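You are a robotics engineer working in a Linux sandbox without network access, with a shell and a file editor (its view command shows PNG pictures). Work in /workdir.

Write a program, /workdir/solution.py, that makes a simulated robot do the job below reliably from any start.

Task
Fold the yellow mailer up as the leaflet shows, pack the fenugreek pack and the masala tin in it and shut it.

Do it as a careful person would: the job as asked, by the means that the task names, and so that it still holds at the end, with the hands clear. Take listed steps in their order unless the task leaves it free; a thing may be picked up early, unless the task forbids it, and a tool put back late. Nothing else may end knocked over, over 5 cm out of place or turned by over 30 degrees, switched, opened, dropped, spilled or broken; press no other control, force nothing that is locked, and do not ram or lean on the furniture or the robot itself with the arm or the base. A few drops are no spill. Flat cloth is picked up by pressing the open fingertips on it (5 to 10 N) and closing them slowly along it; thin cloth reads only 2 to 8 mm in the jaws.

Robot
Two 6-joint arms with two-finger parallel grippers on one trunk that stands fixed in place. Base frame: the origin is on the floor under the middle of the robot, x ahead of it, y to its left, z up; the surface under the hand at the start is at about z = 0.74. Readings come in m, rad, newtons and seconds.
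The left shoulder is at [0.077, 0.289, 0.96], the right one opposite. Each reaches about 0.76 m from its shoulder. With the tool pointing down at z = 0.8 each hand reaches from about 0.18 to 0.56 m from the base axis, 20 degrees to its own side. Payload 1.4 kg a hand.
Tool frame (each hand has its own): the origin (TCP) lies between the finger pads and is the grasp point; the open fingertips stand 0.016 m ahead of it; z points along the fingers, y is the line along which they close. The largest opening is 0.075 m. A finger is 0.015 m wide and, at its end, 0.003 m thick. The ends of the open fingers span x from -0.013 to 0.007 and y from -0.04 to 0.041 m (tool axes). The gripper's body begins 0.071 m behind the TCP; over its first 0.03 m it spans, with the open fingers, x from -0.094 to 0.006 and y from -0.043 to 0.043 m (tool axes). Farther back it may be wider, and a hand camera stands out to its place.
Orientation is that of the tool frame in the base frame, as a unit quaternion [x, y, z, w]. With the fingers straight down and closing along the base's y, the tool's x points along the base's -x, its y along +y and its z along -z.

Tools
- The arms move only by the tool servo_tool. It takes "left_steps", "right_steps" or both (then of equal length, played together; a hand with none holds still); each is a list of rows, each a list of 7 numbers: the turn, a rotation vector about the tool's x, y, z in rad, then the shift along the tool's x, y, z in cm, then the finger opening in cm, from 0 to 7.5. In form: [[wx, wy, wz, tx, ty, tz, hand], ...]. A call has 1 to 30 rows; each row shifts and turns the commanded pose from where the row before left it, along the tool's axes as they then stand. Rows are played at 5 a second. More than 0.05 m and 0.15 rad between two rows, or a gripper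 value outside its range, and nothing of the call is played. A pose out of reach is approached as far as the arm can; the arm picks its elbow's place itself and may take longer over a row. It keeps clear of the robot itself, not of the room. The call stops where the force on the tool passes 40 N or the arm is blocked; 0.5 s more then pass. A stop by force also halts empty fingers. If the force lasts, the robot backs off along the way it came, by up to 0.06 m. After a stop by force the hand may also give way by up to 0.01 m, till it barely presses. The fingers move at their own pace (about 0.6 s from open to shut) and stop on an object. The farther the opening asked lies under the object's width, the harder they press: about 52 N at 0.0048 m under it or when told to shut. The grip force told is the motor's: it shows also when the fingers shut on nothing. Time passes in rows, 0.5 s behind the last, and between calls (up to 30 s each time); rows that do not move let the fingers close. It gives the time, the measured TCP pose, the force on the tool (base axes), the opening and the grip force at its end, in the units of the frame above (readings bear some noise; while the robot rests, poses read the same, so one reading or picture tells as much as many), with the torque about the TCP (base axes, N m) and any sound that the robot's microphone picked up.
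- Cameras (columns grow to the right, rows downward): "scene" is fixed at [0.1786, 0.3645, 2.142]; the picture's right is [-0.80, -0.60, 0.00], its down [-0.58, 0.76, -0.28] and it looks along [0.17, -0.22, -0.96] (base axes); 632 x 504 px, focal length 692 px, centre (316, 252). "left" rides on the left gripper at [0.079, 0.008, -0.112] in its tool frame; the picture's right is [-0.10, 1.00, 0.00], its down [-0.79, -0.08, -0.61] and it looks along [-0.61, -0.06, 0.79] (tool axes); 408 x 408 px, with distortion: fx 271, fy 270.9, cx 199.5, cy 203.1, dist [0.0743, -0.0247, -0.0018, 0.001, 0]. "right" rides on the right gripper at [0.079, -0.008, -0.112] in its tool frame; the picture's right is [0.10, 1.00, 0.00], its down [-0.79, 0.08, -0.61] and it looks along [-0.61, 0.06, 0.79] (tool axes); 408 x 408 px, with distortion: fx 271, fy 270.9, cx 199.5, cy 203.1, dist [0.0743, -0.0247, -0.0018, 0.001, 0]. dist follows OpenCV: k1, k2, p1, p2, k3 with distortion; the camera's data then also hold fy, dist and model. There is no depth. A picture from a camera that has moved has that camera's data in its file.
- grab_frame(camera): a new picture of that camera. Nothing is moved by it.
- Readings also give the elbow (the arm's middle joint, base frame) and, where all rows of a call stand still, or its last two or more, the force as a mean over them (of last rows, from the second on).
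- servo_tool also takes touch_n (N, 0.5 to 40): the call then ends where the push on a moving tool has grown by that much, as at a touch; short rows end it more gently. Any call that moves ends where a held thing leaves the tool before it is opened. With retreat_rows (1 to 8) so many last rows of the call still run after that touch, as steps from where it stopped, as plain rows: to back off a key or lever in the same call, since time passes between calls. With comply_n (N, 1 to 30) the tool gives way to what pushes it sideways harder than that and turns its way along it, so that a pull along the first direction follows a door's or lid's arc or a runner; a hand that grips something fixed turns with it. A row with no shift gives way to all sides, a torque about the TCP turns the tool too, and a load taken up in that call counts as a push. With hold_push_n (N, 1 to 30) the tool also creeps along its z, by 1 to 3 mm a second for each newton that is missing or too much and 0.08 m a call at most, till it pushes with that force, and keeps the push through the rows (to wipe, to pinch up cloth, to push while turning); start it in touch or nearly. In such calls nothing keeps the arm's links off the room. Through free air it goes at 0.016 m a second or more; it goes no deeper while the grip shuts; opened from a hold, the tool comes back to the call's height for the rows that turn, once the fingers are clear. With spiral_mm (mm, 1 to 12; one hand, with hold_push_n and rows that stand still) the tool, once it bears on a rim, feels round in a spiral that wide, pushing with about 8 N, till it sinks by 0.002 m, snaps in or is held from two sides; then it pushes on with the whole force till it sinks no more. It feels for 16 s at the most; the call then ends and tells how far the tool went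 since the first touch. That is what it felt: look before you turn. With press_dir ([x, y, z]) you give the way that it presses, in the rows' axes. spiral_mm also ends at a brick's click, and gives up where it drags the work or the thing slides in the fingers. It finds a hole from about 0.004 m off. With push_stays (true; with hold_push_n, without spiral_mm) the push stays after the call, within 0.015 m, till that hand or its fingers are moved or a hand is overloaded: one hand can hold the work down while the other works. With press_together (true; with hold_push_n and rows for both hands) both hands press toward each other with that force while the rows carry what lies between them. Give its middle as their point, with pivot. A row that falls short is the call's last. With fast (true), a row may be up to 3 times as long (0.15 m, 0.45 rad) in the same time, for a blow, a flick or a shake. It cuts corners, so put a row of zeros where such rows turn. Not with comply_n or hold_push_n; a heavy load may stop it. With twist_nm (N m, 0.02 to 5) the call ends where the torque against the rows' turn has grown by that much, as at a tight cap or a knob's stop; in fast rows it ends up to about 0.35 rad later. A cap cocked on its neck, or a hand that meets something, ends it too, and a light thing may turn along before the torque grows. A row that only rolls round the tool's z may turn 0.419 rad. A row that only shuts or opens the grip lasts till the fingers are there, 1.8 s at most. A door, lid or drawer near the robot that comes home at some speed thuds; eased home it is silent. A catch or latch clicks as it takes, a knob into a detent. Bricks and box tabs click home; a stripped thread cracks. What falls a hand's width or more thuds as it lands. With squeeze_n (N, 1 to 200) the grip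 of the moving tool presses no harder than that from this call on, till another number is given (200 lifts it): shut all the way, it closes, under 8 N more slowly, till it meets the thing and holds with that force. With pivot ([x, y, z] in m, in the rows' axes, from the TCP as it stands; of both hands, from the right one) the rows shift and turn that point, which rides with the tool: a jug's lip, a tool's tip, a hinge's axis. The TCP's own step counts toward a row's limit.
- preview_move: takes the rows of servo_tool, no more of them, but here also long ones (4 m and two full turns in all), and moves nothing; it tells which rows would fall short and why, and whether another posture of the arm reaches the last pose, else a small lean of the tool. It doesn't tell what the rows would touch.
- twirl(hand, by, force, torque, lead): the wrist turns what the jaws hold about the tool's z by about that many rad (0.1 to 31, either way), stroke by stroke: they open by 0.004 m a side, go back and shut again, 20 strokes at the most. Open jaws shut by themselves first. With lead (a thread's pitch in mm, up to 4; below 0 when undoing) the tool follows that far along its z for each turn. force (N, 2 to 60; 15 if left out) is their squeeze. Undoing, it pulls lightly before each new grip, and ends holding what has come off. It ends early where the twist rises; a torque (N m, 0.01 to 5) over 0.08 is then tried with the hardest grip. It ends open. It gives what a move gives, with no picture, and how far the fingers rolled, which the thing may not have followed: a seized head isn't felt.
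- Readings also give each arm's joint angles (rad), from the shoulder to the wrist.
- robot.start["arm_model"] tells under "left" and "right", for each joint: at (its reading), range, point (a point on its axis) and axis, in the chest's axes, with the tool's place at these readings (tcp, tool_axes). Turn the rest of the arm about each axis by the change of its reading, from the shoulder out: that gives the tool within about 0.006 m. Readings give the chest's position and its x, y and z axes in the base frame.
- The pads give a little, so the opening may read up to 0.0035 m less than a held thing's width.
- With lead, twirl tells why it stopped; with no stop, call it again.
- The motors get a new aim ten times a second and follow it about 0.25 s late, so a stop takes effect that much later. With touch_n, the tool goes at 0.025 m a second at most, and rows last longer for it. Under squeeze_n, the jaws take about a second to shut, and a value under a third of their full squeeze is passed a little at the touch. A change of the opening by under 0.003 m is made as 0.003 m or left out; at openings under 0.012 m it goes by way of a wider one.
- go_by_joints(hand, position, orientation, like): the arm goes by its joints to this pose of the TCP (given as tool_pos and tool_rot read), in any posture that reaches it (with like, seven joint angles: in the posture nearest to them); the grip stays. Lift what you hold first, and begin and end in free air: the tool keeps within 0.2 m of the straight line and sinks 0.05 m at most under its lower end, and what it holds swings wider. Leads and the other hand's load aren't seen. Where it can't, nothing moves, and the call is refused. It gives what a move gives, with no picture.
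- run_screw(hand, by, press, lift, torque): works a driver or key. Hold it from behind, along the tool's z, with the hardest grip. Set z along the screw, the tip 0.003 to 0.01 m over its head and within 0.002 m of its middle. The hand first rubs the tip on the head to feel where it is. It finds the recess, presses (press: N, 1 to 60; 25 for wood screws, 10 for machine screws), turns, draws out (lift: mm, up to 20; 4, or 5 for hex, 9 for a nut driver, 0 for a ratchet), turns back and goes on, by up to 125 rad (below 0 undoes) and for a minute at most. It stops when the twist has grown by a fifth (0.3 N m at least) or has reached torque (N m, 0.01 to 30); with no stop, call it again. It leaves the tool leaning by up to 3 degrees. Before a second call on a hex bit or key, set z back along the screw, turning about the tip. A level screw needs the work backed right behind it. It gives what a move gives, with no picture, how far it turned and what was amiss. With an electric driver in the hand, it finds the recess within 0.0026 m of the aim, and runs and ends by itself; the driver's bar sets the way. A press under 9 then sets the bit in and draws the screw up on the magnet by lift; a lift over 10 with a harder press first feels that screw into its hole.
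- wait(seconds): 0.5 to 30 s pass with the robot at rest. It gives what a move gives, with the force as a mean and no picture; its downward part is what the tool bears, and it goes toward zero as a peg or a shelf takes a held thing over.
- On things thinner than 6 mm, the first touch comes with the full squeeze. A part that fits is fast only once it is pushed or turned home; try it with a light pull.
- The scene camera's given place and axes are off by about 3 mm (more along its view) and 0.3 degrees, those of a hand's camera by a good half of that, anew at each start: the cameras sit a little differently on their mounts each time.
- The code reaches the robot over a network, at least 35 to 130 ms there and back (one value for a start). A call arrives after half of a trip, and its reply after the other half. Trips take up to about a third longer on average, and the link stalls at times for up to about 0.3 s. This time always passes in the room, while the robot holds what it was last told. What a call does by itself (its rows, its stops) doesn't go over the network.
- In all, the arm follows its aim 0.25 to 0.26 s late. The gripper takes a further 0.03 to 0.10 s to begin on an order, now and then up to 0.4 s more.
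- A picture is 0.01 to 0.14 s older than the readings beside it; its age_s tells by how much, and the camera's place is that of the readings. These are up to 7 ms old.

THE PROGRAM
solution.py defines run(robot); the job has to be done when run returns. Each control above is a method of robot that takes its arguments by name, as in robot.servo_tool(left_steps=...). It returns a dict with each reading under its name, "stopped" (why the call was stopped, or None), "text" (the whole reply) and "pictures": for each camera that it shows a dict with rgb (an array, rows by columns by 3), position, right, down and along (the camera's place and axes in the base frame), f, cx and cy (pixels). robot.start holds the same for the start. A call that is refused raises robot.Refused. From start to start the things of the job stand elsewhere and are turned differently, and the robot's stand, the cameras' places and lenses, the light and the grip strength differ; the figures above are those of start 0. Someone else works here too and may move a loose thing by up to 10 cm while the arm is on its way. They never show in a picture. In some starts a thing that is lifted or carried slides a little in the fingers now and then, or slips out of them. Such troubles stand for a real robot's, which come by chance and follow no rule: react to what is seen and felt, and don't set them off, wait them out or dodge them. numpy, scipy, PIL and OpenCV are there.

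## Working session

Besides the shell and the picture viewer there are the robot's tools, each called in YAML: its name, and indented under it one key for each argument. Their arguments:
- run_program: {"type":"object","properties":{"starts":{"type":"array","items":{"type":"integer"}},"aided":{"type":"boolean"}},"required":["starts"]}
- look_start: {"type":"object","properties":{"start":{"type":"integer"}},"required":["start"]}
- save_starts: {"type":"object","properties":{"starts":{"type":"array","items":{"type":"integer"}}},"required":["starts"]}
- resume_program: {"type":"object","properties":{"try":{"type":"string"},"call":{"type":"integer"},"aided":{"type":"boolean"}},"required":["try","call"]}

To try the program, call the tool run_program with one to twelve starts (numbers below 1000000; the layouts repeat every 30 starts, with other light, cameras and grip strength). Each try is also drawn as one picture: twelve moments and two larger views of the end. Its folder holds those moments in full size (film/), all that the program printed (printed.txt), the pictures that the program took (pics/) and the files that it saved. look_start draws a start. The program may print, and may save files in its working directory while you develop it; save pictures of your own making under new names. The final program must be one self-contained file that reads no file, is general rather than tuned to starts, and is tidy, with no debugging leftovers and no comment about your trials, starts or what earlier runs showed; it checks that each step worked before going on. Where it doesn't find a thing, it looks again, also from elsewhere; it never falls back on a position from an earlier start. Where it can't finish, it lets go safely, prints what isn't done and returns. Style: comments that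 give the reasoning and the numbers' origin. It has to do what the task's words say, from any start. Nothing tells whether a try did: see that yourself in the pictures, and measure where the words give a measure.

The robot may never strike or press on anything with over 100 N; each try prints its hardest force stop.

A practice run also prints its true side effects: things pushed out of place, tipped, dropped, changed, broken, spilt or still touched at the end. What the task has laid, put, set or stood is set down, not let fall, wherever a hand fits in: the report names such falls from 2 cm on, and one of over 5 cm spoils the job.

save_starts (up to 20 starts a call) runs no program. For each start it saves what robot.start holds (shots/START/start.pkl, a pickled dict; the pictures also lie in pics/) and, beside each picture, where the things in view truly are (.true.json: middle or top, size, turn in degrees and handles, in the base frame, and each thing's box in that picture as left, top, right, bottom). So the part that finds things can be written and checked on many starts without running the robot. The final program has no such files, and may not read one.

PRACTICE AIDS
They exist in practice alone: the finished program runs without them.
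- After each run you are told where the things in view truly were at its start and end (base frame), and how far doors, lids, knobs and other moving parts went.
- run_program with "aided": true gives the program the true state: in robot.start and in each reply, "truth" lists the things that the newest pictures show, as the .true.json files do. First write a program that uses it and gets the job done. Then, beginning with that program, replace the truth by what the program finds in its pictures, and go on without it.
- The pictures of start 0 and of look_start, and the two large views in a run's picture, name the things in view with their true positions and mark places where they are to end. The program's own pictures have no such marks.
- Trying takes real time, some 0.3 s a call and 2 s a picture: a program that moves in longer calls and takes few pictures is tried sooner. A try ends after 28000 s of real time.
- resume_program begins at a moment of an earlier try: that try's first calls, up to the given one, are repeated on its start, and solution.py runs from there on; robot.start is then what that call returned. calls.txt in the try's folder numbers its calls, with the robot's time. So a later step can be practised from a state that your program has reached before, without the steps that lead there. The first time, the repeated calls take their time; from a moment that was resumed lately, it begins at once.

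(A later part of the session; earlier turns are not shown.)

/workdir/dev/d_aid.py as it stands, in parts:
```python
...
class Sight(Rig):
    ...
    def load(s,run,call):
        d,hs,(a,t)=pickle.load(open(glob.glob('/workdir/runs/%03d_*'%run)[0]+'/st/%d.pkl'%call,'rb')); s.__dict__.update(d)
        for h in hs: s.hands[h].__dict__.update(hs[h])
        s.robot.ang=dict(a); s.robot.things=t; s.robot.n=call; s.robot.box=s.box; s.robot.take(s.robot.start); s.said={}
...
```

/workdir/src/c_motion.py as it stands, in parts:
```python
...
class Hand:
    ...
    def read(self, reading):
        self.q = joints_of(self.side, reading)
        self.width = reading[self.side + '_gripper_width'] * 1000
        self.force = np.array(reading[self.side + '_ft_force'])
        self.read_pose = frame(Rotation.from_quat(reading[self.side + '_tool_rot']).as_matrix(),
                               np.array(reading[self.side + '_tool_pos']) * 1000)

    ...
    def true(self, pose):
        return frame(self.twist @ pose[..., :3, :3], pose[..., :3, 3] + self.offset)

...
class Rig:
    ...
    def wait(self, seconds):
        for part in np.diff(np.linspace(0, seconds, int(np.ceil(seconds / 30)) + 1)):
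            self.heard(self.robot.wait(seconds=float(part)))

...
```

```bash
cd /workdir; cat src/e_job.py; cat dev/show.py; cat dev/z_run.py dev/dry.py
```

```text
# ---------------------------------------------------------------- the job
FRONT, BACK = 'front wall', 'back wall'
SIGN = {LEFT: -1, RIGHT: 1}
FLOOR_SPOTS = [(u, v, 0) for u in (-80, -40, 0, 40, 80) for v in (-30, 0, 25)]
WALL_SPOTS = [(u, v, 0) for u in (-158, 158) for v in (-25, 0, 20)]
PLACES = np.array([(x, y, yaw) for x in range(320, 440, 20) for y in range(-40, 370, 40) for yaw in range(-120, -59, 10)], float)
HOME = np.array([365, 80, -84])


class Job(Sight):
    def plan(self, work, hold=None):
        """Choose hand and ways.  Where the box lies badly for all of them, it is first drawn to a better place."""
        for attempt in range(3):
            best = choose(self.box, work, hold)
            if attempt == 2 or (best and best[0] > work.merit.max() + (hold.merit.max() - 1.3 if hold else 0) + 0.5):
                break
            place = self.better_place(work, hold, best[0] + 0.2 if best else -9)
            if place is None:
                break
            self.drag(place)
        if best is None:
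            raise Trouble('no way to get at it')
        note('plan %.2f %s room %.0f' % (best[0], best[1], work.room[best[2]]), hold and self.tell(hold.poses[best[3], 0]), self.tell(work.poses[best[2], 1]))
        _, side, i, j = best
        return self.hands[side], i, j

    def better_place(self, work, hold, least):
        places = np.array([place for place in PLACES if self.fits(place)]).reshape(-1, 3)
        toll = sum(np.linalg.norm((places - to) * (1, 1, 3), axis=1) for to in (place_of(self.box), HOME)) / 500
        hope = [max(work.hope(side, lying(*place)) for side in SIDES) for place in places] - toll
        best, worth = None, -9
        for i in np.argsort(-hope)[:16]:
            found = choose(lying(*places[i]), work, hold, 0.13)
            if found and found[0] > least and found[0] - toll[i] > worth:
                best, worth = places[i], found[0] - toll[i]
        return best

    def drag(self, place):
        """Draw the blank over the table by its front wall."""
        note('drag', place_of(self.box), place)
        ways = pinch_ways(FRONT, [self.angles, self.angles])
        for share in (1, 0.6, 0.3):
            goal = place_of(self.box) + (place - place_of(self.box)) * share
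            found = []
            for side in SIDES:
                there = {i: (score, q) for score, i, q in ways.ranked(side, lying(*goal), 0.08)}
                found += [(score + there[i][0], side, i) for score, i, q in ways.ranked(side, self.box, 0.08)
                          if i in there and abs(q - there[i][1]).max() < 2]
            if found:
                break
        else:
            raise Trouble('no way to draw the blank along')
        _, side, i = max(found)
        hand, poses = self.hands[side], ways.poses[i]
        self.make_way(hand, np.array([poses[1], inverse(self.box) @ lying(*goal) @ poses[1]]))
        self.travel(hand, self.box @ poses[0], 44)
        self.look(hand)
        self.pinch(hand, poses[1], poses[2])
        steps = [inverse(self.box) @ lying(*p) for p in np.linspace(place_of(self.box), goal, 4)]
        self.move(hand, [step @ poses[2] for step in steps], step=16, swing=0.06)
        self.box = lying(*goal)
        self.let_go(hand, poses[2])
        self.survey()

    def pinch(self, hand, near, held, force=NO_FORCE):
        self.move(hand, [near], step=15, hold=1)
        self.move(hand, [(near, 16), (held, 0, force)], step=5, hold=4, squeeze_n=40)
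        if hand.width < 1:
            raise Trouble('the jaws shut on nothing')

    def let_go(self, hand, pose):
        self.move(hand, [(pose, 40)] * 4 + [pose @ shift(-45 * Z)], hold=0)

    def park(self, hand):
        self.travel(hand, shift((270, -SIGN[hand.side] * 400, 930)) @ upright(180, 0, 0), hand.opening)

    def make_way(self, hand, poses, least=50):
        """Send the other hand off if it is where this one will be."""
        idle = self.hands[other(hand.side)]
        if arms_gap(hand.side, backward(hand.side, self.box @ poses)[0], idle.q).min() < least:
            self.park(idle)

    def pin(self, hand, pose):
        self.make_way(hand, pose[None], 12)
        self.travel(hand, self.box @ shift(25 * Z) @ pose, 0)
        self.look(hand)
        self.move(hand, [shift(8 * Z) @ pose, pose], hold=1)
        self.move(hand, [(pose, 0, -5 * Z), (pose, 0, -10 * Z), (pose, 0, -16 * Z)])

    def unpin(self, hand):
        pose = self.at(hand)
        self.move(hand, [(pose, 0, -8 * Z), pose, shift(20 * Z) @ pose], hold=0)

    def bite(self, name, places, width, touching, risen):
        ways = bite_ways(name, {**self.angles, name: risen}, places, width, touching)
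        hand, i, _ = self.plan(ways)
        bite = ways.details[i]
        self.make_way(hand, ways.poses[i])
        self.travel(hand, self.box @ bite.pose(-2.3, 25 + width * sin(risen)), bite.opening)
        self.look(hand)
        self.move(hand, [bite.pose(-2.3, 9)], step=20)
        self.settle(hand)
        point = TIP + Y * bite.inward * (11 if risen < 4 else 22)
        down, press = bite.pose(-2.3, 2.5), -16 * Z
        self.move(hand, [down, (down, None, -3 * Z)], point, hold=1)
        self.move(hand, [(bite.pose(-2.3, 4), None, press / 2), (bite.pose(-2.3, 4), None, press)], point, hold=0)
        self.move(hand, [(bite.pose(-2.3, 4), bite.edge - 9, press)], point, squeeze_n=8)
        shut = hand.width + 2
        point = TIP + Y * bite.inward * shut / 2
        inset = (bite.point - moved(self.at(hand), point)) @ bite.out
        for tilt, squeeze in ((10, 9), (42, 13 if risen < 20 else 9)):
            self.move(hand, [(bite.pose(tilt, 3.5, shut, inset), None, press)], point, swing=0.03, hold=0, squeeze_n=squeeze)
        self.move(hand, [(bite.pose(42, 4, shut, inset), 75, -5 * Z)], point, hold=3)
        self.move(hand, [bite.pose(42, 4, shut, inset), bite.pose(34, 25, shut, inset + 4), bite.pose(10, 65)], point)
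        self.survey()

    def fold(self, name, changes, entry, also, holds, dwell, back, press=0):
        """Pinch a panel and carry it through these changes of the creases, then part of the way back."""
        path = [dict(self.angles)] + [{**self.angles, **change} for change in changes]
        entry = {**self.angles, **entry}
        work = pinch_ways(name, path, entry, also)
        hold = holds and hold_ways(path, holds)
        hand, i, j = self.plan(work, hold)
        helper = self.hands[other(hand.side)]
        if hold:
            self.pin(helper, hold.poses[j, 0])
        else:
            self.make_way(hand, work.poses[i])
        self.travel(hand, self.box @ work.poses[i, 0], 44)
        self.look(hand)
        self.pinch(hand, *work.poses[i, 1:3], -press * Z)
        parts = np.linspace(0, 1, 13)
        arc = [folded(between([entry] + path[1:], part))[INDEX[name]] @ work.details[i] for part in parts]
        self.move(hand, [(pose, 0, -press * Z) for pose in arc[1:]], step=14)
        self.wait(dwell)
        arc = [pose for pose, part in zip(arc, parts) if part >= back][::-1]
        self.move(hand, [(pose, 0, -press / 2 * Z) for pose in arc])
        self.let_go(hand, arc[-1])
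        if hold:
            self.unpin(helper)
        self.survey()

    def push(self, name, changes, spots, holds, dwell, touching=(), spring=65, sways=((0, 0),)):
        path = [dict(self.angles)] + [{**self.angles, **change} for change in changes]
        work = push_ways(name, path, spots, touching, sways)
        hold = hold_ways(path, holds)
        hand, i, j = self.plan(work, hold)
        holder = self.hands[other(hand.side)]
        self.pin(holder, hold.poses[j, 0])
        self.travel(hand, self.box @ work.poses[i, 0], 0)
        self.look(hand)
        self.move(hand, [work.poses[i, 1]], step=15, hold=0)
        span = max(goal - path[0].get(key, 0) for key, goal in changes[-1].items())
        parts = np.linspace(0, 1, int(span / 8) + 2)
        arc = [pushing(name, path, *work.details[i], part) for part in parts]
        self.move(hand, arc, step=14)
        self.wait(dwell)
        back = [pose for pose, part in zip(arc, parts) if (1 - part) * span < spring + 15][::-1]
        self.move(hand, back + [back[-1] @ shift(-45 * Z)], hold=0)
        self.unpin(holder)
        self.survey()

    def ear(self, side, wall):
        s, name, up = SIGN[side], f'{side} {wall.split()[0]} ear', self.angles[wall]
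        start = self.angles.get(name, 0)
        changes = [{name: start + (142 - start) * part, wall: up + give} for part, give in ((.25, 4), (.5, 1), (.75, -4), (1, -8))]
        if wall == FRONT:
            spots, sways = [((s * 143, -84), (s * 138, -84))], [(0, 0), (-25 * s, 0)]
        else:
            spots, sways = [((s * 147, 98), (s * 143, 98))], [(-30 * s, -25), (-50 * s, -20)]
        self.push(name, changes, spots, FLOOR_SPOTS + [(-s * 125, v, 0.5) for v in (-20, 10)], 8, (), 60, sways)

    def roll(self, side):
        work = roll_ways(side, self.angles)
        hold = hold_ways([stage[0] for stage in work.stages[1:]],
                         [(-SIGN[side] * u, v, u / 100) for u in (20, 40, 60) for v in (-25, 0, 25)])
        hand, i, j = self.plan(work, hold)
        holder, roll = self.hands[other(hand.side)], work.details[i]
        self.pin(holder, hold.poses[j, 0])
        self.travel(hand, self.box @ work.poses[i, 0], 0)
        self.look(hand)
        self.settle(hand)
        for key in range(len(roll.keys) - 1):
            self.move(hand, [roll.at(key + part)[:2] for part in np.linspace(0, 1, 5)], step=12, hold=0)
        self.move(hand, [(roll.squeezing(26), 40), (roll.squeezing(24), 20)], step=5, hold=0, squeeze_n=25)
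        self.move(hand, [(roll.squeezing(24), 0)], hold=6, squeeze_n=25)
        self.move(hand, [(roll.squeezing(24), 50)] * 4 + [roll.squeezing(90)], hold=0)
        self.unpin(holder)
        self.survey()


import sys,pickle,glob,cv2,numpy as np
# usage: show.py run call... [-c x0,y0,x1,y1] [-s scale] [-n cols]
a=sys.argv[1:]; crop=None; sc=1; nc=4
for f in ('-c','-s','-n'):
    if f in a:
        i=a.index(f); v=a[i+1]; del a[i:i+2]
        if f=='-c': crop=list(map(int,v.split(',')))
        if f=='-s': sc=float(v)
        if f=='-n': nc=int(v)
d=sorted(glob.glob('/workdir/runs/*'))[-1] if a[0]=='-' else sorted(glob.glob(f'/workdir/runs/{a[0].zfill(3)}*'))[0]
LOG=pickle.load(open(d+'/log.pkl','rb'))[1]; ims=[]
for n,c,rd,r,ang,box,*_ in LOG:
    if len(a)>1 and str(n) not in a[1:]: continue
    cam=r['pictures'][c]; im=cam['rgb'][...,::-1]
    if c=='scene':
        sys.path.insert(0,'/workdir'); from util import project
        p=box[:3,3]/1000 if box is not None else np.array([.38,.1,.74]); q=project(cam,p+[.03,0,.03]); f=cam['f']/np.linalg.norm(p-cam['position'])
        k=408/(f*.56); im=cv2.warpAffine(im,np.array([[k,0,204-k*q[0]],[0,k,204-k*q[1]]]),(408,408),flags=cv2.INTER_CUBIC)
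    if crop: im=im[crop[1]:crop[3],crop[0]:crop[2]]
    im=cv2.resize(im,None,fx=sc,fy=sc,interpolation=cv2.INTER_CUBIC); im=(255*(im/255.)**.8).astype(np.uint8)
    cv2.putText(im,f'{n} {c[0]}',(4,16),0,.55,(0,0,255),2); ims.append(im)
while len(ims)%nc and len(ims)>nc: ims.append(ims[0]*0)
cv2.imwrite('/workdir/v/a.png',np.vstack([np.hstack(ims[k:k+nc]) for k in range(0,len(ims),nc)]))
def run(robot):
    g=Job(Spy(robot))
    try: main(g)
    except Trouble as e: note('TROUBLE',e); g.keep()
    finally: pickle.dump((robot.start,LOG),open('log.pkl','wb'))
# dry run: an ideal robot; the card does not move
import sys,os,pickle,runpy,glob,time,numpy as np
os.makedirs('/tmp/dry',exist_ok=True); os.chdir('/tmp/dry'); sys.path.insert(0,'/workdir')
from util import load
G=runpy.run_path('/workdir/solution.py'); st,tr=load(int(sys.argv[1]) if len(sys.argv)>1 else 19); st['truth']=[]
class Rb:
    start=st; Refused=Exception; T=0
    def servo_tool(s,**k): s.T+=.2*len(k.get('left_steps') or k.get('right_steps'))+.7; return dict(st,t=s.T,stopped=None,text='t:')
    def wait(s,seconds): s.T+=seconds; return dict(st,t=s.T,stopped=None,text='t:')
    def grab_frame(s,camera): return {'pictures':{camera:None}}
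def heard(s,r):
    for h in s.hands.values(): h.q=h.goal; h.read_pose=G['forward'](h.side,h.q)[0]; h.width=max(h.opening,3)
G['Rig'].heard=heard; G['Sight'].loud=False; G['Sight'].dry=True; rb=Rb(); t=time.time(); g=G['Job'](G['Spy'](rb))
try: G['main'](g); ok='dry ok'
except G['Trouble'] as e: ok='TROUBLE %s'%e
print(''.join(l for l in open('out.txt') if '==' not in l),end=''); print(ok,'%.0f s sim, %.0f s cpu'%(rb.T,time.time()-t))
```

View /workdir/runs/058_start19/film.png

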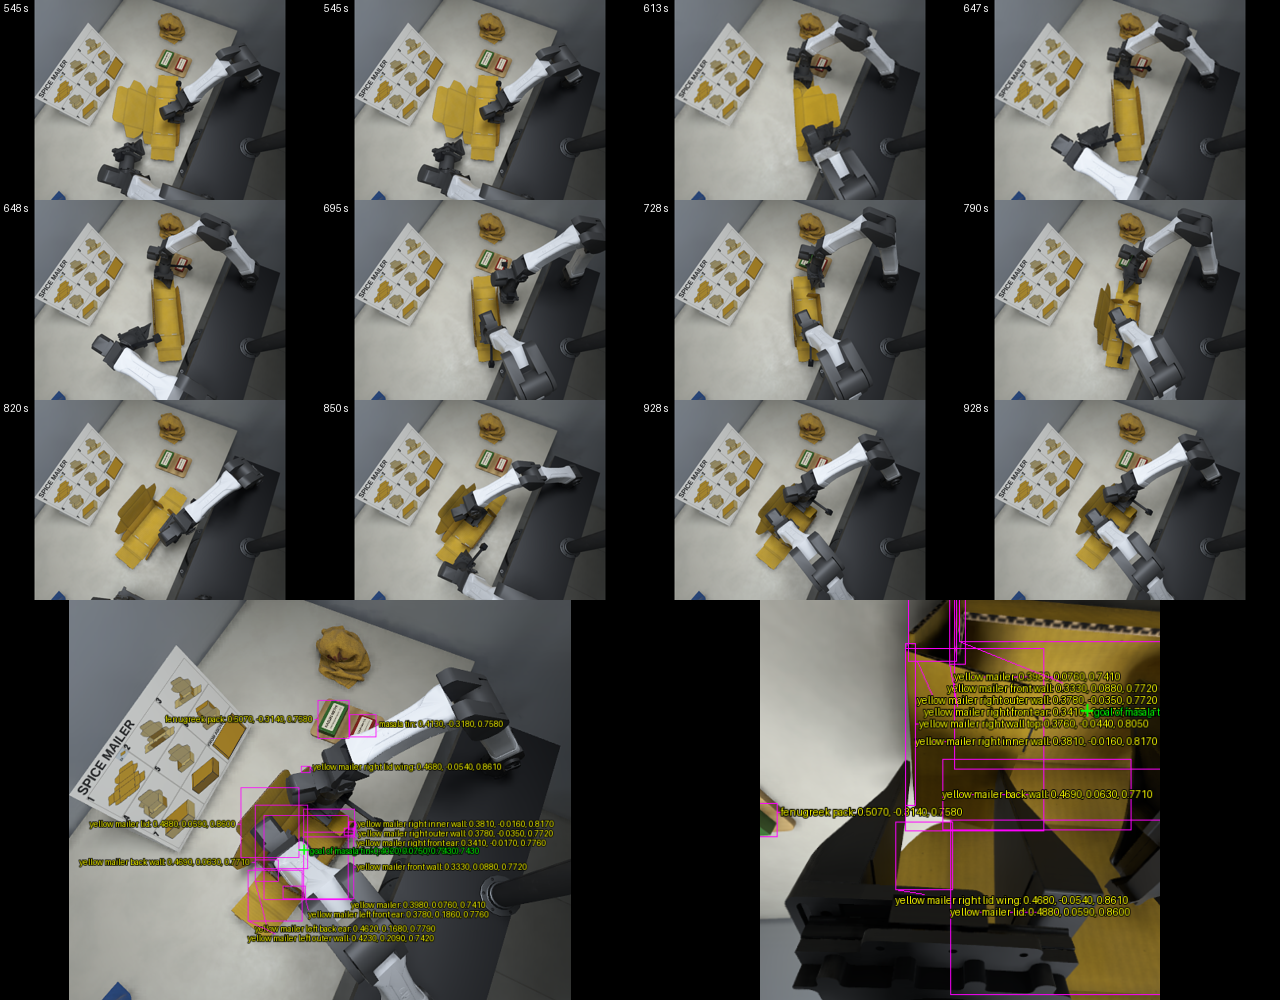

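```bash
cd /workdir; cat > solution.py <<'E'
import time
def run(robot):
    open('/workdir/util.py').read()
    t=time.time()
    for i in range(3): robot.wait(seconds=20)
    open('out.txt','w').write('%s %s\n'%(t,time.time()))
E
```

```text
(no output)
```

run_program:
  starts: [19,49,79]
  aided: true

```text
start 19: the program ran to its end; ended at 62 s after 3 calls; force stops 0; side effects: none; picture: runs/059_start19/film.png
truly, at the start (base frame, m): yellow mailer middle [0.354, 0.083, 0.741], turned -92.0 degrees; fenugreek pack middle [0.507, -0.314, 0.758], turned -88.0 degrees; yellow mailer inside top [0.358, 0.083, 0.743], turned -92.0 degrees; masala tin middle [0.413, -0.318, 0.758], turned -88.0 degrees; yellow mailer front wall middle [0.261, 0.086, 0.741], turned to 0.0 degrees (shut 90.0, open 0.0); yellow mailer right front ear middle [0.258, -0.042, 0.741], turned to -0.0 degrees (shut 90.0, open 0.0); yellow mailer right outer wall middle [0.35, -0.052, 0.741], turned to 0.0 degrees (shut 90.0, open 0.0); yellow mailer left front ear middle [0.266, 0.213, 0.741], turned to -0.0 degrees (shut 90.0, open 0.0); yellow mailer right inner wall middle [0.348, -0.121, 0.741], turned to 0.0 degrees (shut 90.0, open 0.0); yellow mailer right wall top middle [0.349, -0.087, 0.741], turned to 0.0 degrees (shut 90.0, open 0.0); yellow mailer left outer wall middle [0.358, 0.218, 0.741], turned to 0.0 degrees (shut 90.0, open 0.0); yellow mailer back wall middle [0.447, 0.08, 0.741], turned to -0.0 degrees (shut 90.0, open 0.0); bamboo board middle [0.46, -0.316, 0.744], turned -88.0 degrees; yellow mailer right back ear middle [0.442, -0.047, 0.741], turned to 0.0 degrees (shut 90.0, open 0.0); yellow mailer left wall top middle [0.359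, 0.253, 0.741], turned to 0.0 degrees (shut 90.0, open 0.0); yellow mailer left back ear middle [0.45, 0.208, 0.741], turned to 0.0 degrees (shut 90.0, open 0.0)
truly, at the end (base frame, m): yellow mailer middle [0.354, 0.083, 0.741], turned -92.0 degrees; fenugreek pack middle [0.507, -0.314, 0.758], turned -88.0 degrees; yellow mailer inside top [0.358, 0.083, 0.743], turned -92.0 degrees; masala tin middle [0.413, -0.318, 0.758], turned -88.0 degrees; yellow mailer front wall middle [0.261, 0.086, 0.741], turned to 0.0 degrees (shut 90.0, open 0.0); yellow mailer right front ear middle [0.258, -0.042, 0.741], turned to -0.0 degrees (shut 90.0, open 0.0); yellow mailer right outer wall middle [0.35, -0.052, 0.741], turned to 0.0 degrees (shut 90.0, open 0.0); yellow mailer left front ear middle [0.266, 0.213, 0.741], turned to -0.0 degrees (shut 90.0, open 0.0); yellow mailer right inner wall middle [0.348, -0.121, 0.741], turned to 0.0 degrees (shut 90.0, open 0.0); yellow mailer right wall top middle [0.349, -0.087, 0.741], turned to 0.0 degrees (shut 90.0, open 0.0); yellow mailer left outer wall middle [0.358, 0.218, 0.741], turned to 0.0 degrees (shut 90.0, open 0.0); yellow mailer back wall middle [0.447, 0.08, 0.741], turned to -0.0 degrees (shut 90.0, open 0.0); bamboo board middle [0.46, -0.316, 0.744], turned -88.0 degrees; yellow mailer right back ear middle [0.442, -0.047, 0.741], turned to 0.0 degrees (shut 90.0, open 0.0); yellow mailer left wall top middle [0.359, 0.253, 0.741], turned to 0.0 degrees (shut 90.0, open 0.0); yellow mailer left back ear middle [0.45, 0.208, 0.741], turned to 0.0 degrees (shut 90.0, open 0.0)
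truly, parts that move: yellow mailer front wall turns from 90 (shut) to 0 (open) degrees: 0 at the start, 0 to 0 on the way, 0 at the end; yellow mailer right front ear turns from 90 (shut) to 0 (open) degrees: -0 at the start, -0 to -0 on the way, -0 at the end; yellow mailer right outer wall turns from 90 (shut) to 0 (open) degrees: 0 at the start, 0 to 0 on the way, 0 at the end; yellow mailer left front ear turns from 90 (shut) to 0 (open) degrees: -0 at the start, -0 to -0 on the way, -0 at the end; yellow mailer right inner wall turns from 90 (shut) to 0 (open) degrees: 0 at the start, 0 to 0 on the way, 0 at the end; yellow mailer right wall top turns from 90 (shut) to 0 (open) degrees: 0 at the start, 0 to 0 on the way, 0 at the end; yellow mailer left outer wall turns from 90 (shut) to 0 (open) degrees: 0 at the start, 0 to 0 on the way, 0 at the end; yellow mailer back wall turns from 90 (shut) to 0 (open) degrees: -0 at the start, -0 to -0 on the way, -0 at the end

start 49: the program ran to its end; ended at 62 s after 3 calls; force stops 0; side effects: none; picture: runs/059_start49/film.png
truly, at the start (base frame, m): yellow mailer middle [0.354, 0.083, 0.741], turned -92.0 degrees; fenugreek pack middle [0.507, -0.314, 0.758], turned -88.0 degrees; yellow mailer inside top [0.358, 0.083, 0.743], turned -92.0 degrees; masala tin middle [0.413, -0.318, 0.758], turned -88.0 degrees; yellow mailer front wall middle [0.261, 0.086, 0.741], turned to 0.0 degrees (shut 90.0, open 0.0); yellow mailer back wall middle [0.447, 0.08, 0.741], turned to -0.0 degrees (shut 90.0, open 0.0); yellow mailer left front ear middle [0.266, 0.213, 0.741], turned to -0.0 degrees (shut 90.0, open 0.0); yellow mailer right front ear middle [0.258, -0.042, 0.741], turned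 to -0.0 degrees (shut 90.0, open 0.0); yellow mailer left outer wall middle [0.358, 0.218, 0.741], turned to 0.0 degrees (shut 90.0, open 0.0); yellow mailer right outer wall middle [0.35, -0.052, 0.741], turned to 0.0 degrees (shut 90.0, open 0.0); yellow mailer left wall top middle [0.359, 0.253, 0.741], turned to 0.0 degrees (shut 90.0, open 0.0); yellow mailer right wall top middle [0.349, -0.087, 0.741], turned to 0.0 degrees (shut 90.0, open 0.0); yellow mailer left back ear middle [0.45, 0.208, 0.741], turned to 0.0 degrees (shut 90.0, open 0.0); yellow mailer right back ear middle [0.442, -0.047, 0.741], turned to 0.0 degrees (shut 90.0, open 0.0); yellow mailer right inner wall middle [0.348, -0.121, 0.741], turned to 0.0 degrees (shut 90.0, open 0.0); yellow mailer left inner wall middle [0.36, 0.287, 0.741], turned to 0.0 degrees (shut 90.0, open 0.0)
truly, at the end (base frame, m): yellow mailer middle [0.354, 0.083, 0.741], turned -92.0 degrees; fenugreek pack middle [0.507, -0.314, 0.758], turned -88.0 degrees; yellow mailer inside top [0.358, 0.083, 0.743], turned -92.0 degrees; masala tin middle [0.413, -0.318, 0.758], turned -88.0 degrees; yellow mailer front wall middle [0.261, 0.086, 0.741], turned to 0.0 degrees (shut 90.0, open 0.0); yellow mailer back wall middle [0.447, 0.08, 0.741], turned to -0.0 degrees (shut 90.0, open 0.0); yellow mailer left front ear middle [0.266, 0.213, 0.741], turned to -0.0 degrees (shut 90.0, open 0.0); yellow mailer right front ear middle [0.258, -0.042, 0.741], turned to -0.0 degrees (shut 90.0, open 0.0); yellow mailer left outer wall middle [0.358, 0.218, 0.741], turned to 0.0 degrees (shut 90.0, open 0.0); yellow mailer right outer wall middle [0.35, -0.052, 0.741], turned to 0.0 degrees (shut 90.0, open 0.0);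 yellow mailer left wall top middle [0.359, 0.253, 0.741], turned to 0.0 degrees (shut 90.0, open 0.0); yellow mailer right wall top middle [0.349, -0.087, 0.741], turned to 0.0 degrees (shut 90.0, open 0.0); yellow mailer left back ear middle [0.45, 0.208, 0.741], turned to 0.0 degrees (shut 90.0, open 0.0); yellow mailer right back ear middle [0.442, -0.047, 0.741], turned to 0.0 degrees (shut 90.0, open 0.0); yellow mailer right inner wall middle [0.348, -0.121, 0.741], turned to 0.0 degrees (shut 90.0, open 0.0); yellow mailer left inner wall middle [0.36, 0.287, 0.741], turned to 0.0 degrees (shut 90.0, open 0.0)
truly, parts that move: yellow mailer front wall turns from 90 (shut) to 0 (open) degrees: 0 at the start, 0 to 0 on the way, 0 at the end; yellow mailer back wall turns from 90 (shut) to 0 (open) degrees: -0 at the start, -0 to -0 on the way, -0 at the end; yellow mailer left front ear turns from 90 (shut) to 0 (open) degrees: -0 at the start, -0 to -0 on the way, -0 at the end; yellow mailer right front ear turns from 90 (shut) to 0 (open) degrees: -0 at the start, -0 to -0 on the way, -0 at the end; yellow mailer left outer wall turns from 90 (shut) to 0 (open) degrees: 0 at the start, 0 to 0 on the way, 0 at the end; yellow mailer right outer wall turns from 90 (shut) to 0 (open) degrees: 0 at the start, 0 to 0 on the way, 0 at the end; yellow mailer left wall top turns from 90 (shut) to 0 (open) degrees: 0 at the start, 0 to 0 on the way, 0 at the end; yellow mailer right wall top turns from 90 (shut) to 0 (open) degrees: 0 at the start, 0 to 0 on the way, 0 at the end

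start 79: the program ran to its end; ended at 62 s after 3 calls; force stops 0; side effects: none; picture: runs/059_start79/film.png
truly, at the start (base frame, m): yellow mailer middle [0.354, 0.083, 0.741], turned -92.0 degrees; fenugreek pack middle [0.507, -0.314, 0.758], turned -88.0 degrees; yellow mailer inside top [0.358, 0.083, 0.743], turned -92.0 degrees; masala tin middle [0.413, -0.318, 0.758], turned -88.0 degrees; yellow mailer left inner wall middle [0.36, 0.287, 0.741], turned to 0.0 degrees (shut 90.0, open 0.0); yellow mailer left wall top middle [0.359, 0.253, 0.741], turned to 0.0 degrees (shut 90.0, open 0.0); yellow mailer left outer wall middle [0.358, 0.218, 0.741], turned to 0.0 degrees (shut 90.0, open 0.0); yellow mailer left front ear middle [0.266, 0.213, 0.741], turned to -0.0 degrees (shut 90.0, open 0.0); yellow mailer left back ear middle [0.45, 0.208, 0.741], turned to 0.0 degrees (shut 90.0, open 0.0); blue napkin middle [0.592, 0.668, 0.765], its own corners [[0.55, 0.676, 0.741], [0.588, 0.778, 0.741], [0.542, 0.687, 0.789], [0.657, 0.544, 0.743]], 21% lying open; bamboo board middle [0.46, -0.316, 0.744], turned -88.0 degrees; yellow mailer left lid wing middle [0.543, 0.193, 0.741], turned to 0.0 degrees (shut 90.0, open 0.0); yellow t-shirt middle [0.583, -0.541, 0.772], its own corners (two of the hem, then the upper outer ends) [[0.504, -0.545, 0.741], [0.576, -0.537, 0.741], [0.632, -0.639, 0.741], [0.528, -0.464, 0.741]], the middle of its top edge [0.667, -0.564, 0.745], 21% lying open; yellow mailer front wall middle [0.261, 0.086, 0.741], turned to 0.0 degrees (shut 90.0, open 0.0)
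truly, at the end (base frame, m): yellow mailer middle [0.354, 0.083, 0.741], turned -92.0 degrees; fenugreek pack middle [0.507, -0.314, 0.758], turned -88.0 degrees; yellow mailer inside top [0.358, 0.083, 0.743], turned -92.0 degrees; masala tin middle [0.413, -0.318, 0.758], turned -88.0 degrees; yellow mailer left inner wall middle [0.36, 0.287, 0.741], turned to 0.0 degrees (shut 90.0, open 0.0); yellow mailer left wall top middle [0.359, 0.253, 0.741], turned to 0.0 degrees (shut 90.0, open 0.0); yellow mailer left outer wall middle [0.358, 0.218, 0.741], turned to 0.0 degrees (shut 90.0, open 0.0); yellow mailer left front ear middle [0.266, 0.213, 0.741], turned to -0.0 degrees (shut 90.0, open 0.0); yellow mailer left back ear middle [0.45, 0.208, 0.741], turned to 0.0 degrees (shut 90.0, open 0.0); blue napkin middle [0.592, 0.668, 0.765], its own corners [[0.55, 0.676, 0.741], [0.588, 0.778, 0.741], [0.542, 0.687, 0.789], [0.657, 0.544, 0.743]], 21% lying open; bamboo board middle [0.46, -0.316, 0.744], turned -88.0 degrees; yellow mailer left lid wing middle [0.543, 0.193, 0.741], turned to 0.0 degrees (shut 90.0, open 0.0); yellow t-shirt middle [0.583, -0.541, 0.772], its own corners (two of the hem, then the upper outer ends) [[0.504, -0.545, 0.741], [0.576, -0.537, 0.741], [0.632, -0.639, 0.741], [0.528, -0.464, 0.741]], the middle of its top edge [0.667, -0.564, 0.745], 21% lying open; yellow mailer front wall middle [0.261, 0.086, 0.741], turned to 0.0 degrees (shut 90.0, open 0.0)
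truly, parts that move: yellow mailer left inner wall turns from 90 (shut) to 0 (open) degrees: 0 at the start, 0 to 0 on the way, 0 at the end; yellow mailer left wall top turns from 90 (shut) to 0 (open) degrees: 0 at the start, 0 to 0 on the way, 0 at the end; yellow mailer left outer wall turns from 90 (shut) to 0 (open) degrees: 0 at the start, 0 to 0 on the way, 0 at the end; yellow mailer left front ear turns from 90 (shut) to 0 (open) degrees: -0 at the start, -0 to -0 on the way, -0 at the end; yellow mailer left back ear turns from 90 (shut) to 0 (open) degrees: 0 at the start, 0 to 0 on the way, 0 at the end; yellow mailer left lid wing turns from 90 (shut) to 0 (open) degrees: 0 at the start, 0 to 0 on the way, 0 at the end; yellow mailer front wall turns from 90 (shut) to 0 (open) degrees: 0 at the start, 0 to 0 on the way, 0 at the end
```

```bash
cd /workdir; for d in $(ls -d runs/*|tail -3); do echo $d; cat $d/out.txt; stat -c %Y $d/out.txt $d/film.png; done; nproc
```

```text
runs/059_start19
1798500727.9650562 1798500768.8479254
1798500768
0
runs/059_start49
1798500727.9932814 1798500767.5519257
1798500767
0
runs/059_start79
1798500727.9202836 1798500767.030366
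1798500767
0
2
```

```bash
cd /workdir; python3 - <<'E'
import json,glob
f=glob.glob('shots/19/pics/*scene*.true.json')[0]
d=json.load(open(f)); d=d if isinstance(d,list) else d.get('things',d)
for t in d:
    if any(k in t['name'] for k in('inside','pack','tin','lid','flap')) or t['name']=='yellow mailer': print(t)
E
cat dev/feas.py; cat dev/card.py; cat dev/vis0.py; sed -n 150,170p dev/rig5.py
```

```text
{'name': 'yellow mailer', 'centre': [0.354, 0.083, 0.741], 'size': [0.206, 0.123, 0.003], 'yaw': -92.0, 'tilt': 0, 'foot_top_z': [0.74, 0.743], 'box': [266, 274, 347, 390]}
{'name': 'fenugreek pack', 'centre': [0.507, -0.314, 0.758], 'size': [0.11, 0.054, 0.018], 'yaw': -88.0, 'tilt': 0, 'foot_top_z': [0.749, 0.767], 'box': [313, 126, 352, 174]}
{'name': 'yellow mailer inside', 'top': [0.358, 0.083, 0.743], 'size': [0.162, 0.096], 'yaw': -92.0}
{'name': 'masala tin', 'centre': [0.413, -0.318, 0.758], 'size': [0.085, 0.052, 0.018], 'yaw': -88.0, 'tilt': 0, 'foot_top_z': [0.749, 0.767], 'box': [353, 144, 385, 183]}
import sys,time
exec(open('/workdir/src/a_geometry.py').read()+open('/workdir/src/b_ways.py').read())
np.set_printoptions(precision=1,suppress=True,linewidth=170)
def fmap(title,work,hold=None,yaws=(-105,-90,-70),xs=(330,365,400),ys=(0,80,160,240,320)):
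    t=time.time(); o=[]
    for x in xs:
        o.append('  '.join(''.join((lambda b:'.' if b is None else (str.upper if b[0]>1.2 else str.lower)(b[1][0]))(choose(lying(x,y,yaw),work,hold)) for y in ys) for yaw in yaws))
    print('%-22s n=%d/%s room %.0f'%(title,len(work.room),hold and len(hold.room),work.room.max(initial=-9)),' | '.join(o),'%.1fs'%((time.time()-t)/len(xs)/len(ys)/len(yaws)),flush=True)
FLOOR=[(u,v,0) for u in(-80,-40,0,40,80) for v in(-30,25)]
WALLS=[(u,v,.5) for u in(-135,135) for v in(-25,20)]
if __name__=='__main__':
    print('blocks: x 330|365|400; groups: yaw -105 -90 -70; chars: y 0..320')
    A={}; FW='front wall'; BW='back wall'
    fmap('FW bite',bite_ways(FW,A,(-60,-35,35,60),63,(FW,)))
    fmap('FW twist',pinch_ways(FW,[{FW:39},{FW:135}],{FW:70}))
    A={FW:79}; T=(BW,'left back ear','right back ear')
    for a in(0,14,25): fmap('BW bite %d'%a,bite_ways(BW,{**A,BW:a},(-111,111),59.5,T))
    fmap('rod 1',rod_ways({**A,BW:20},100),hold_ways([{**A,BW:a} for a in(20,70,100)],FLOOR))
    fmap('rod 2',rod_ways({**A,BW:40},140),hold_ways([{**A,BW:a} for a in(40,90,115,140)],FLOOR+WALLS))
    A[BW]=79
    for n in('left front ear','right front ear','left back ear','right back ear'):
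        t=time.time(); P=[dict(A),{**A,n:135}]; w=pinch_ways(n,P); h=hold_ways([between(P,p) for p in(0,.5,1)],FLOOR); print('%.1f'%(time.time()-t),end=' '); fmap(n,w,h); A[n]=78
def why(options,stages,top=6):
    rows=[]
    for poses,c,d in options:
        r=[];o=[]
        for P,(ang,op,tch) in zip(poses,stages):
            pts=cloud(ang); k=pts[:,2]>2; loc=moved(inverse(P),pts[k]); pn=DOT_PANEL[k]; fr=~np.isin(pn,[INDEX[n] for n in tch])
            b=body_gap(loc)-4.5; f=np.where(fr,finger_gap(loc,op)-1.5,99); t=moved(P,CORNERS)[:,2].min()-6
            m=min(b.min(),f.min(),t); r.append(m); sh=lambda n:''.join(w[0] for w in n.split())
            o.append('%.0f'%m+('' if m>8 else 'T' if m==t else 'b:'+sh(NAMES[pn[b.argmin()]]) if m==b.min() else 'f:'+sh(NAMES[pn[f.argmin()]])))
        rows.append((min(r),o,d))
    for m,o,d in sorted(rows,key=lambda r:-r[0])[:top]:
        print('  ',*o,*( (moved(d,TIP)[:2].round(),'dir %.0f'%np.degrees(np.arctan2(d[1,2],d[0,2])),'cam %.0f'%np.degrees(np.arctan2(d[1,0],d[0,0]))) if isinstance(d,np.ndarray) else (d,)))
def spy():
    f=Ways.__init__
    def init(self,*a): self.raw=a[:2]; f(self,*a)
    Ways.__init__=init
spy()
import numpy as np, cv2
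from kin0 import *
rad=np.radians
def unit(v): v=np.asarray(v,float); return v/np.maximum(np.linalg.norm(v,axis=-1,keepdims=True),1e-12)
def both(h): return h+[(-u,v) for u,v in h[::-1]]
EAR=[(100,66),(153,66),(157,70),(157,106),(133,119),(100,122)]
PAN={'B':(None,None,None,both([(103.2,-61.5),(103.2,61.5)])),
 'FW':('B',(0,-61.5),(0,-1),both([(100,-61.5),(100,-124.5)])),
 'BW':('B',(0,61.5),(0,1),both([(100,61.5),(100,125)])),
 'L':('BW',(0,125),(0,1),both([(92,125),(92,243)])),
 'TF':('L',(0,243),(0,1),both([(87,243),(87,280),(81,294),(67,300)]))}
for n,s in(('R',1),('L',-1)):
    m=lambda P:[(s*u,v) for u,v in P]
    PAN[n+'FE']=('FW',(s*100,-94),(s,0),m([(u,-v) for u,v in EAR])); PAN[n+'BE']=('BW',(s*100,94),(s,0),m(EAR))
    PAN[n+'OW']=('B',(s*103.2,0),(s,0),m([(103.2,-61.5),(166.3,-61.5),(166.3,61.5),(103.2,61.5)]))
    PAN[n+'WT']=(n+'OW',(s*166.3,0),(s,0),m([(166.3,-58.5),(173,-58.5),(173,58.5),(166.3,58.5)]))
    PAN[n+'IW']=(n+'WT',(s*173,0),(s,0),m([(173,-58.5),(235,-56),(235,56),(173,58.5)]))
    PAN[n+'LW']=('L',(s*92,198),(s,0),m([(92,125),(110,135),(130,156),(146,180),(146,217),(92,236)]))
NAMES=list(PAN)
def ccw(P):
    P=np.array(P,float); e=np.roll(P,-1,0); return P if (P[:,0]*e[:,1]-P[:,1]*e[:,0]).sum()>0 else P[::-1]
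POLY={k:ccw(v[3]) for k,v in PAN.items()}
SLOTS=[ccw([(su*94,sv*18),(su*100,sv*18),(su*100,sv*45),(su*94,sv*45)])[::-1] for su in(1,-1) for sv in(1,-1)]
def frames(ang):
    T={}
    for k,(par,p,o,_) in PAN.items():
        if par is None: T[k]=(np.eye(3),np.zeros(3)); continue
        R=rv(np.array([o[1],-o[0],0])*rad(ang.get(k,0))); p=np.array([*p,0.]); Rp,tp=T[par]; T[k]=(Rp@R,tp+Rp@(p-R@p))
    return np.array([T[k][0] for k in NAMES]),np.array([T[k][1] for k in NAMES])
def at(ang,k,u,v,w=0): R,t=frames(ang); i=NAMES.index(k); return R[i]@[u,v,w]+t[i]
def outline(d=4):
    P=[];N=[];I=[]
    for i,poly in [(i,POLY[k]) for i,k in enumerate(NAMES)]+[(0,s) for s in SLOTS]:
        for a,b in zip(poly,np.roll(poly,-1,0)):
            l=np.linalg.norm(b-a); n=int(l/d); t=(b-a)/l
            for f in (np.arange(n)+.5)/n:
                p=a+(b-a)*f
                if NAMES[i]=='FW' and abs(p[0])<12 and p[1]<-100: continue
                if NAMES[i][1:]=='IW' and abs(p[0])>234 and 16<abs(p[1])<47: continue
                P.append([*p,0]); N.append([t[1],-t[0],0]); I.append(i)
    return np.array(P),np.array(N),np.array(I)
EP,EN,EI=outline()
SIDE={k:(lambda e:(np.c_[e[:,1],-e[:,0]],(np.c_[e[:,1],-e[:,0]]*P).sum(1)))(unit(np.roll(P,-1,0)-P)) for k,P in POLY.items()}
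def hits(T,eye,D,grow=0):
    "distance along each ray to each panel, inf where it misses"
    out=np.full((len(D),len(NAMES)),np.inf)
    for i,k in enumerate(NAMES):
        e=(eye-T[1][i])@T[0][i]; d=D@T[0][i]; s=(1.5*np.sign(e[2])-e[2])/np.where(abs(d[:,2])<1e-9,1e-9,d[:,2]); X=e[:2]+d[:,:2]*s[:,None]
        ok=(s>0)&(X@SIDE[k][0].T-SIDE[k][1]<grow).all(1); out[ok,i]=s[ok]
    return out
def project(cam,d):
    z=np.maximum(d[...,2],1e-3); x=d[...,0]/z;y=d[...,1]/z
    if cam.get('dist') is not None:
        k1,k2,p1,p2,k3=cam['dist']; r2=np.minimum(x*x+y*y,1.6); g=1+k1*r2+k2*r2*r2+k3*r2**3
        x,y=x*g+2*p1*x*y+p2*(r2+2*x*x), y*g+p1*(r2+2*y*y)+2*p2*x*y
    return np.stack([cam['f']*x+cam['cx'],cam.get('fy',cam['f'])*y+cam['cy']],-1)
def yellowness(rgb):
    c=cv2.GaussianBlur(rgb.astype(np.float32),(0,0),.6); r,g,b=c[...,0],c[...,1],c[...,2]
    return np.clip((np.minimum(r,g*1.25)-b)/(np.maximum(r,g)*.6+90),0,1)
def sample(img,q,border=0): q=np.asarray(q,np.float32); return cv2.remap(img,q[...,0],q[...,1],cv2.INTER_LINEAR,borderValue=border)
def fit(cam,model,sig,reach,Y,seen,x=None):
    """model(x) -> (camera axes, camera place, angles) in the box frame; sig: prior spread of x; reach: search widths in px"""
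    x=np.zeros(len(sig)) if x is None else np.array(x,float); sig=np.array(sig,float)
    def pix(x,P,I):
        Rc,pc,ang=model(x); R,t=frames(ang); return project(cam,(np.einsum('nij,nj->ni',R[I],P)+t[I]-pc)@Rc)
    for it,r in enumerate(reach):
        if it%2==0:
            Rc,pc,ang=model(x); T=frames(ang); R,t=T[0][EI],T[1][EI]
            side=np.sign(((pc-t)*R[:,:,2]).sum(1)); P=EP+np.outer(side,[0,0,1.5]); X=np.einsum('nij,nj->ni',R,P)+t; D=unit(X-pc)
            N=np.einsum('nij,nj->ni',R,EN); out=unit(np.cross(np.cross(R[:,:,2],N),D)); out*=np.sign((out*N).sum(1))[:,None]
            H=np.minimum(hits(T,pc,unit(D+out*1.2/cam['f'])),hits(T,pc,unit(D+out*3/cam['f']))); H[np.arange(len(H)),EI]=np.inf
            q=project(cam,D@Rc); k=np.isinf(H.min(1))&(D@Rc[:,2]>.6)&(abs((D*R[:,:,2]).sum(1))>.08)
            k[k]=sample(seen,q[k][None])[0]>.9 if k.any() else []
            if k.sum()<8: return x,0,np.zeros(len(NAMES),int),np.zeros(len(NAMES),int),sig,None
            P,I=P[k],EI[k]; n=unit(project(cam,(D+out*1e-3)[k]@Rc)-q[k])
        q=pix(x,P,I); s=np.arange(-r-1,r+1.1,.5); S=q[:,None]+n[:,None]*s[None,:,None]
        pr=sample(Y,S); v=sample(seen,S)>.9; g=(pr[:,:-4]-pr[:,4:])*v[:,:-4]*v[:,4:]*(pr[:,4:]<.45); sm=s[2:-2]; ii=np.arange(len(q))
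        j=np.clip(np.argmax(np.minimum(g,.3+.05*g)*np.exp(-.5*(sm/r)**2),1),1,len(sm)-2)
        for _ in range(2): j=np.clip(j+np.argmax(np.c_[g[ii,j-1],g[ii,j],g[ii,j+1]],1)-1,1,len(sm)-2)
        a,b,c=g[ii,j-1],g[ii,j],g[ii,j+1]; off=sm[j]+.5*np.clip(.5*(a-c)/np.minimum(a-2*b+c,-1e-6),-1,1); ok=b>.12
        J=np.array([((pix(x+d,P,I)-q)*n).sum(1) for d in np.diag(sig*.01)]).T*100; c=max(.6,r/5); dx=np.zeros(len(x))
        for m in(4,2,1,1,1):
            w=ok/(1+((off-J@dx)/c/m)**2)/(c*3)**2; A=J.T@(J*w[:,None])+np.eye(len(x)); dx=np.linalg.solve(A,J.T@(w*off)-x/sig)
        x=x+dx*sig; res=off-J@dx
    good=ok&(abs(res)<1.5)
    return x,good.sum()-.3*(~good).sum(),np.bincount(I[good],minlength=len(NAMES)),np.bincount(I,minlength=len(NAMES)),np.sqrt(np.diag(np.linalg.inv(A)))*sig,(q,good)
SEC=[(16,-2,6,3),(4,-13,6,3.5),(-19,-30,7,7.5),(-43,-46,8,17),(-60,-80,8,24)]
def block(x0,x1,y0,y1,z0,z1): return np.array([(x,y,z) for x in(x0,x1) for y in(y0,y1) for z in(z0,z1)],float)
def hand_parts(w):
    o=[np.array([(x,s*(w/2+y),z) for z,x0,x1,t in(a,b) for x in(x0,x1) for y in(0,t)],float) for s in(1,-1) for a,b in zip(SEC,SEC[1:])]
    return o+[block(-94,8,-45,45,-101,-60)]
def own_mask(cam,Rm,pm,w):
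    m=np.zeros(cam['rgb'].shape[:2],np.uint8)
    for V in hand_parts(w): cv2.fillConvexPoly(m,cv2.convexHull(project(cam,(V-pm)@Rm).round().astype(np.int32)),1)
    m[300:]=1
    return 1-cv2.dilate(m,np.ones((15,15),np.uint8)).astype(np.float32)
import numpy as np, cv2
from kin0 import *
from scipy.optimize import least_squares
half=[(0,-114.5),(7,-117.5),(10,-124.5),(100,-124.5),(100,-122),(133,-119),(157,-106),(157,-70),(153,-66),(103,-66),(103,-61.5),(166.5,-61.5),(166.5,-58.5),(235,-56),(235,56),(166.5,58.5),(166.5,61.5),(103,61.5),(103,66),(153,66),(157,70),(157,106),(133,119),(100,122),(100,125),(92,125),(110,135),(130,156),(146,180),(146,217),(92,236),(92,243),(87,243),(87,280),(81,294),(67,300),(0,300)]
OUT=np.array(half+[(-u,v) for u,v in half[-2:0:-1]])/1000
SL=[np.array([(su*94,sv*18),(su*100,sv*18),(su*100,sv*45),(su*94,sv*45)][::(-1 if su*sv>0 else 1)])/1000 for su in (1,-1) for sv in (1,-1)]
def samples(polys,d=0.004):
    P=[];N=[];I=[]
    for k,poly in enumerate(polys):
        for i in range(len(poly)):
            a,b=poly[i],poly[(i+1)%len(poly)]; L=np.linalg.norm(b-a)
            if L<0.006: continue
            n=max(1,int(L/d)); t=(b-a)/L
            for f in (np.arange(n)+.5)/n: P.append(a+(b-a)*f); N.append([t[1],-t[0]]); I.append((k,i))
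    return np.array(P),np.array(N),np.array(I)
def proj(cam,Rc,pc,P):
    d=(P-pc)@Rc; z=np.maximum(d[...,2],1e-3); x=d[...,0]/z;y=d[...,1]/z
    if cam.get('dist') is not None:
        k1,k2,p1,p2,k3=cam['dist']; r2=np.minimum(x*x+y*y,1.6)
        g=1+k1*r2+k2*r2*r2+k3*r2**3
        x,y=x*g+2*p1*x*y+p2*(r2+2*x*x), y*g+p1*(r2+2*y*y)+2*p2*x*y
    return np.stack([cam['f']*x+cam['cx'],cam.get('fy',cam['f'])*y+cam['cy']],-1)
def campose(cam): return Rot.from_matrix(np.array([cam['right'],cam['down'],cam['along']]).T).as_matrix(),np.array(cam['position'])
def fit_flat(cam,Rb,pb,ranges=(40,30,20,12,8,5,4,3,3),vmax=1):
    Rc,pc=campose(cam); rgb=cv2.GaussianBlur(cam['rgb'].astype(np.float32),(0,0),0.7)
    Y=(np.minimum(rgb[...,0],rgb[...,1]*1.15)-rgb[...,2]); V=rgb.max(2)
    dark=cv2.dilate(cv2.morphologyEx((V<75).astype(np.uint8),cv2.MORPH_OPEN,np.ones((7,7),np.uint8)),np.ones((7,7),np.uint8)).astype(np.float32)
    P,N,I=samples([OUT]+SL); k=P[:,1]<vmax; P,N,I=P[k],N[k],I[k]; P3=np.c_[P,np.full(len(P),.0015)]@Rb.T+pb; N3=np.c_[N,np.zeros(len(P))]@Rb.T
    H,W=Y.shape
    for r in ranges:
        q=proj(cam,Rc,pc,P3); t=proj(cam,Rc,pc,P3+np.cross([0,0,1],N3)*1e-3)-q; t/=np.linalg.norm(t,axis=1)[:,None]+1e-9
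        n=np.c_[t[:,1],-t[:,0]]; o=proj(cam,Rc,pc,P3+N3*1e-3)-q; sc=(n*o).sum(1); n*=np.sign(sc)[:,None]
        s=np.arange(-r-1,r+1.1,.5); S=(q[:,None]+n[:,None]*s[None,:,None]).astype(np.float32)
        pr=cv2.remap(Y,S[...,0],S[...,1],cv2.INTER_LINEAR,borderMode=cv2.BORDER_REPLICATE); dk=cv2.remap(dark,S[...,0],S[...,1],cv2.INTER_NEAREST,borderValue=1)
        g=(pr[:,:-4]-pr[:,4:])*(dk[:,2:-2]<.5); sm=s[2:-2]
        k=np.argmax(g*np.exp(-.5*(sm/r/1.2)**2),1); k=np.clip(k,1,len(sm)-2); ii=np.arange(len(k))
        a,b,c=g[ii,k-1],g[ii,k],g[ii,k+1]; off=sm[k]+.5*np.clip(.5*(a-c)/(a-2*b+c-1e-6),-1,1)
        ok=(b>18)&(q[:,0]>2)&(q[:,0]<W-3)&(q[:,1]>2)&(q[:,1]<H-3)&(dk[:,len(s)//2]<.5)
        tg=q+n*off[:,None]
        f=lambda x:((proj(cam,rv(x[:3])@Rc,pc+x[3:],P3[ok])-tg[ok])*n[ok]).sum(1)
        x=least_squares(lambda x:np.r_[f(x),x[:3]*r*4,x[3:]*r*30],np.zeros(6),loss='cauchy',f_scale=max(.7,r/5)).x
        Rc=rv(x[:3])@Rc; pc=pc+x[3:]
    res=f(x)
    return Rc,pc,res,I[ok],-res/np.abs(sc[ok]),tg[ok]
def apex(cam,q):
    V=cam['rgb'].astype(np.float32)[...,:2].mean(2); x,y=np.round(q).astype(int); k=4
    w=cv2.resize(V[y-16:y+24,x-16:x+16],None,fx=k,fy=k,interpolation=cv2.INTER_CUBIC)
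    lo,hi=np.percentile(w,3),np.median(w[:20]); 
    if hi-lo<50: return None
    m=(w<(lo+hi)/2).astype(np.uint8); m=cv2.morphologyEx(m,cv2.MORPH_OPEN,np.ones((7,7),np.uint8)); n,lab=cv2.connectedComponents(m)
    b=np.bincount(lab[-1],minlength=2)[1:].argmax()+1; r,c=np.nonzero(lab==b)
    if len(r)==0 or r.min()<2: return None
    s=r<r.min()+4*k
    return np.array([x-16+(c[s].mean()+.5)/k-.5,y-16+(r.min())/k-.5])
def mount(r,h,cam):
    p=np.array(r[h+'_tool_pos']); R=Rot.from_quat(r[h+'_tool_rot']).as_matrix(); Rc,pc=campose(cam); Rm=R.T@Rc; pm=R.T@(pc-p); w=r[h+'_gripper_width']/2+.0015
    P=np.array([(.0065,s*w,.0153) for s in(-1,1)]); A=[apex(cam,q) for q in proj(cam,Rm,pm,P)]
    if any(a is None for a in A): return pm,None,None
    x=least_squares(lambda x:(proj(cam,Rm,pm+x,P)-A).ravel(),np.zeros(3)); return pm,x.x*1000,np.abs(x.fun).max()
            if len(w)>2 and w[2] is not None: g=w[2]
            R=Rb@w[1]; W.append((pb+Rb@np.array(w[0])/1000-R@np.array(s.pt[h])/1000,R,g,Rb@np.array(w[3]) if len(w)>3 else Z3))
        return s.rows(h,W,step,free,**kw)
    def at(s,h): return s.tip(h)*[-1 if h==L else 1,1,1]
    def path(s,h,way,pt=None,step=.035,free=False,rot=.09,**kw): return s.play({h:s.plan(h,way,pt,step,free,rot=rot)},**kw)
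    def go(s,h,*w,**kw): return s.path(h,[w],**kw)
    def shot(s,c,tag=''):
        r=s.r.grab_frame(camera=c); s.n+=1
        LOG.append((tag,c,{k:v for k,v in s.last.items() if k!='pictures'},r))
        a=s.truth(r)
        if tag not in('true','look'): say(s.n,'pic',len(LOG)-1,c,tag,a)
        s.keep(); return r['pictures'][c]
    def wait(s,t): s.last=s.r.wait(seconds=t); s.n+=1; say(s.n,'wait',s.truth(s.last))
    def cal(s,h):
        cam=s.shot(h,'cal'); Rc,pc,res,*_=fit_flat(cam,s.Rb,s.pb); R0,p0=campose(cam); pm,Rm=s.read(h)
        e=mount(s.last,h,cam)[1]; p0=p0+Rm@e/1000; s.mnt[h]=e
        s.off[h]=(Rc@R0.T@(pm-p0)+pc-pm,Rc@R0.T); say('cal',h,s.off[h][0]*1000,np.median(abs(res)))
def run(robot):
    try: main(robot)
    except Halt: pass
    finally: pickle.dump((robot.start,LOG,MOV),open('log.pkl','wb'))
```

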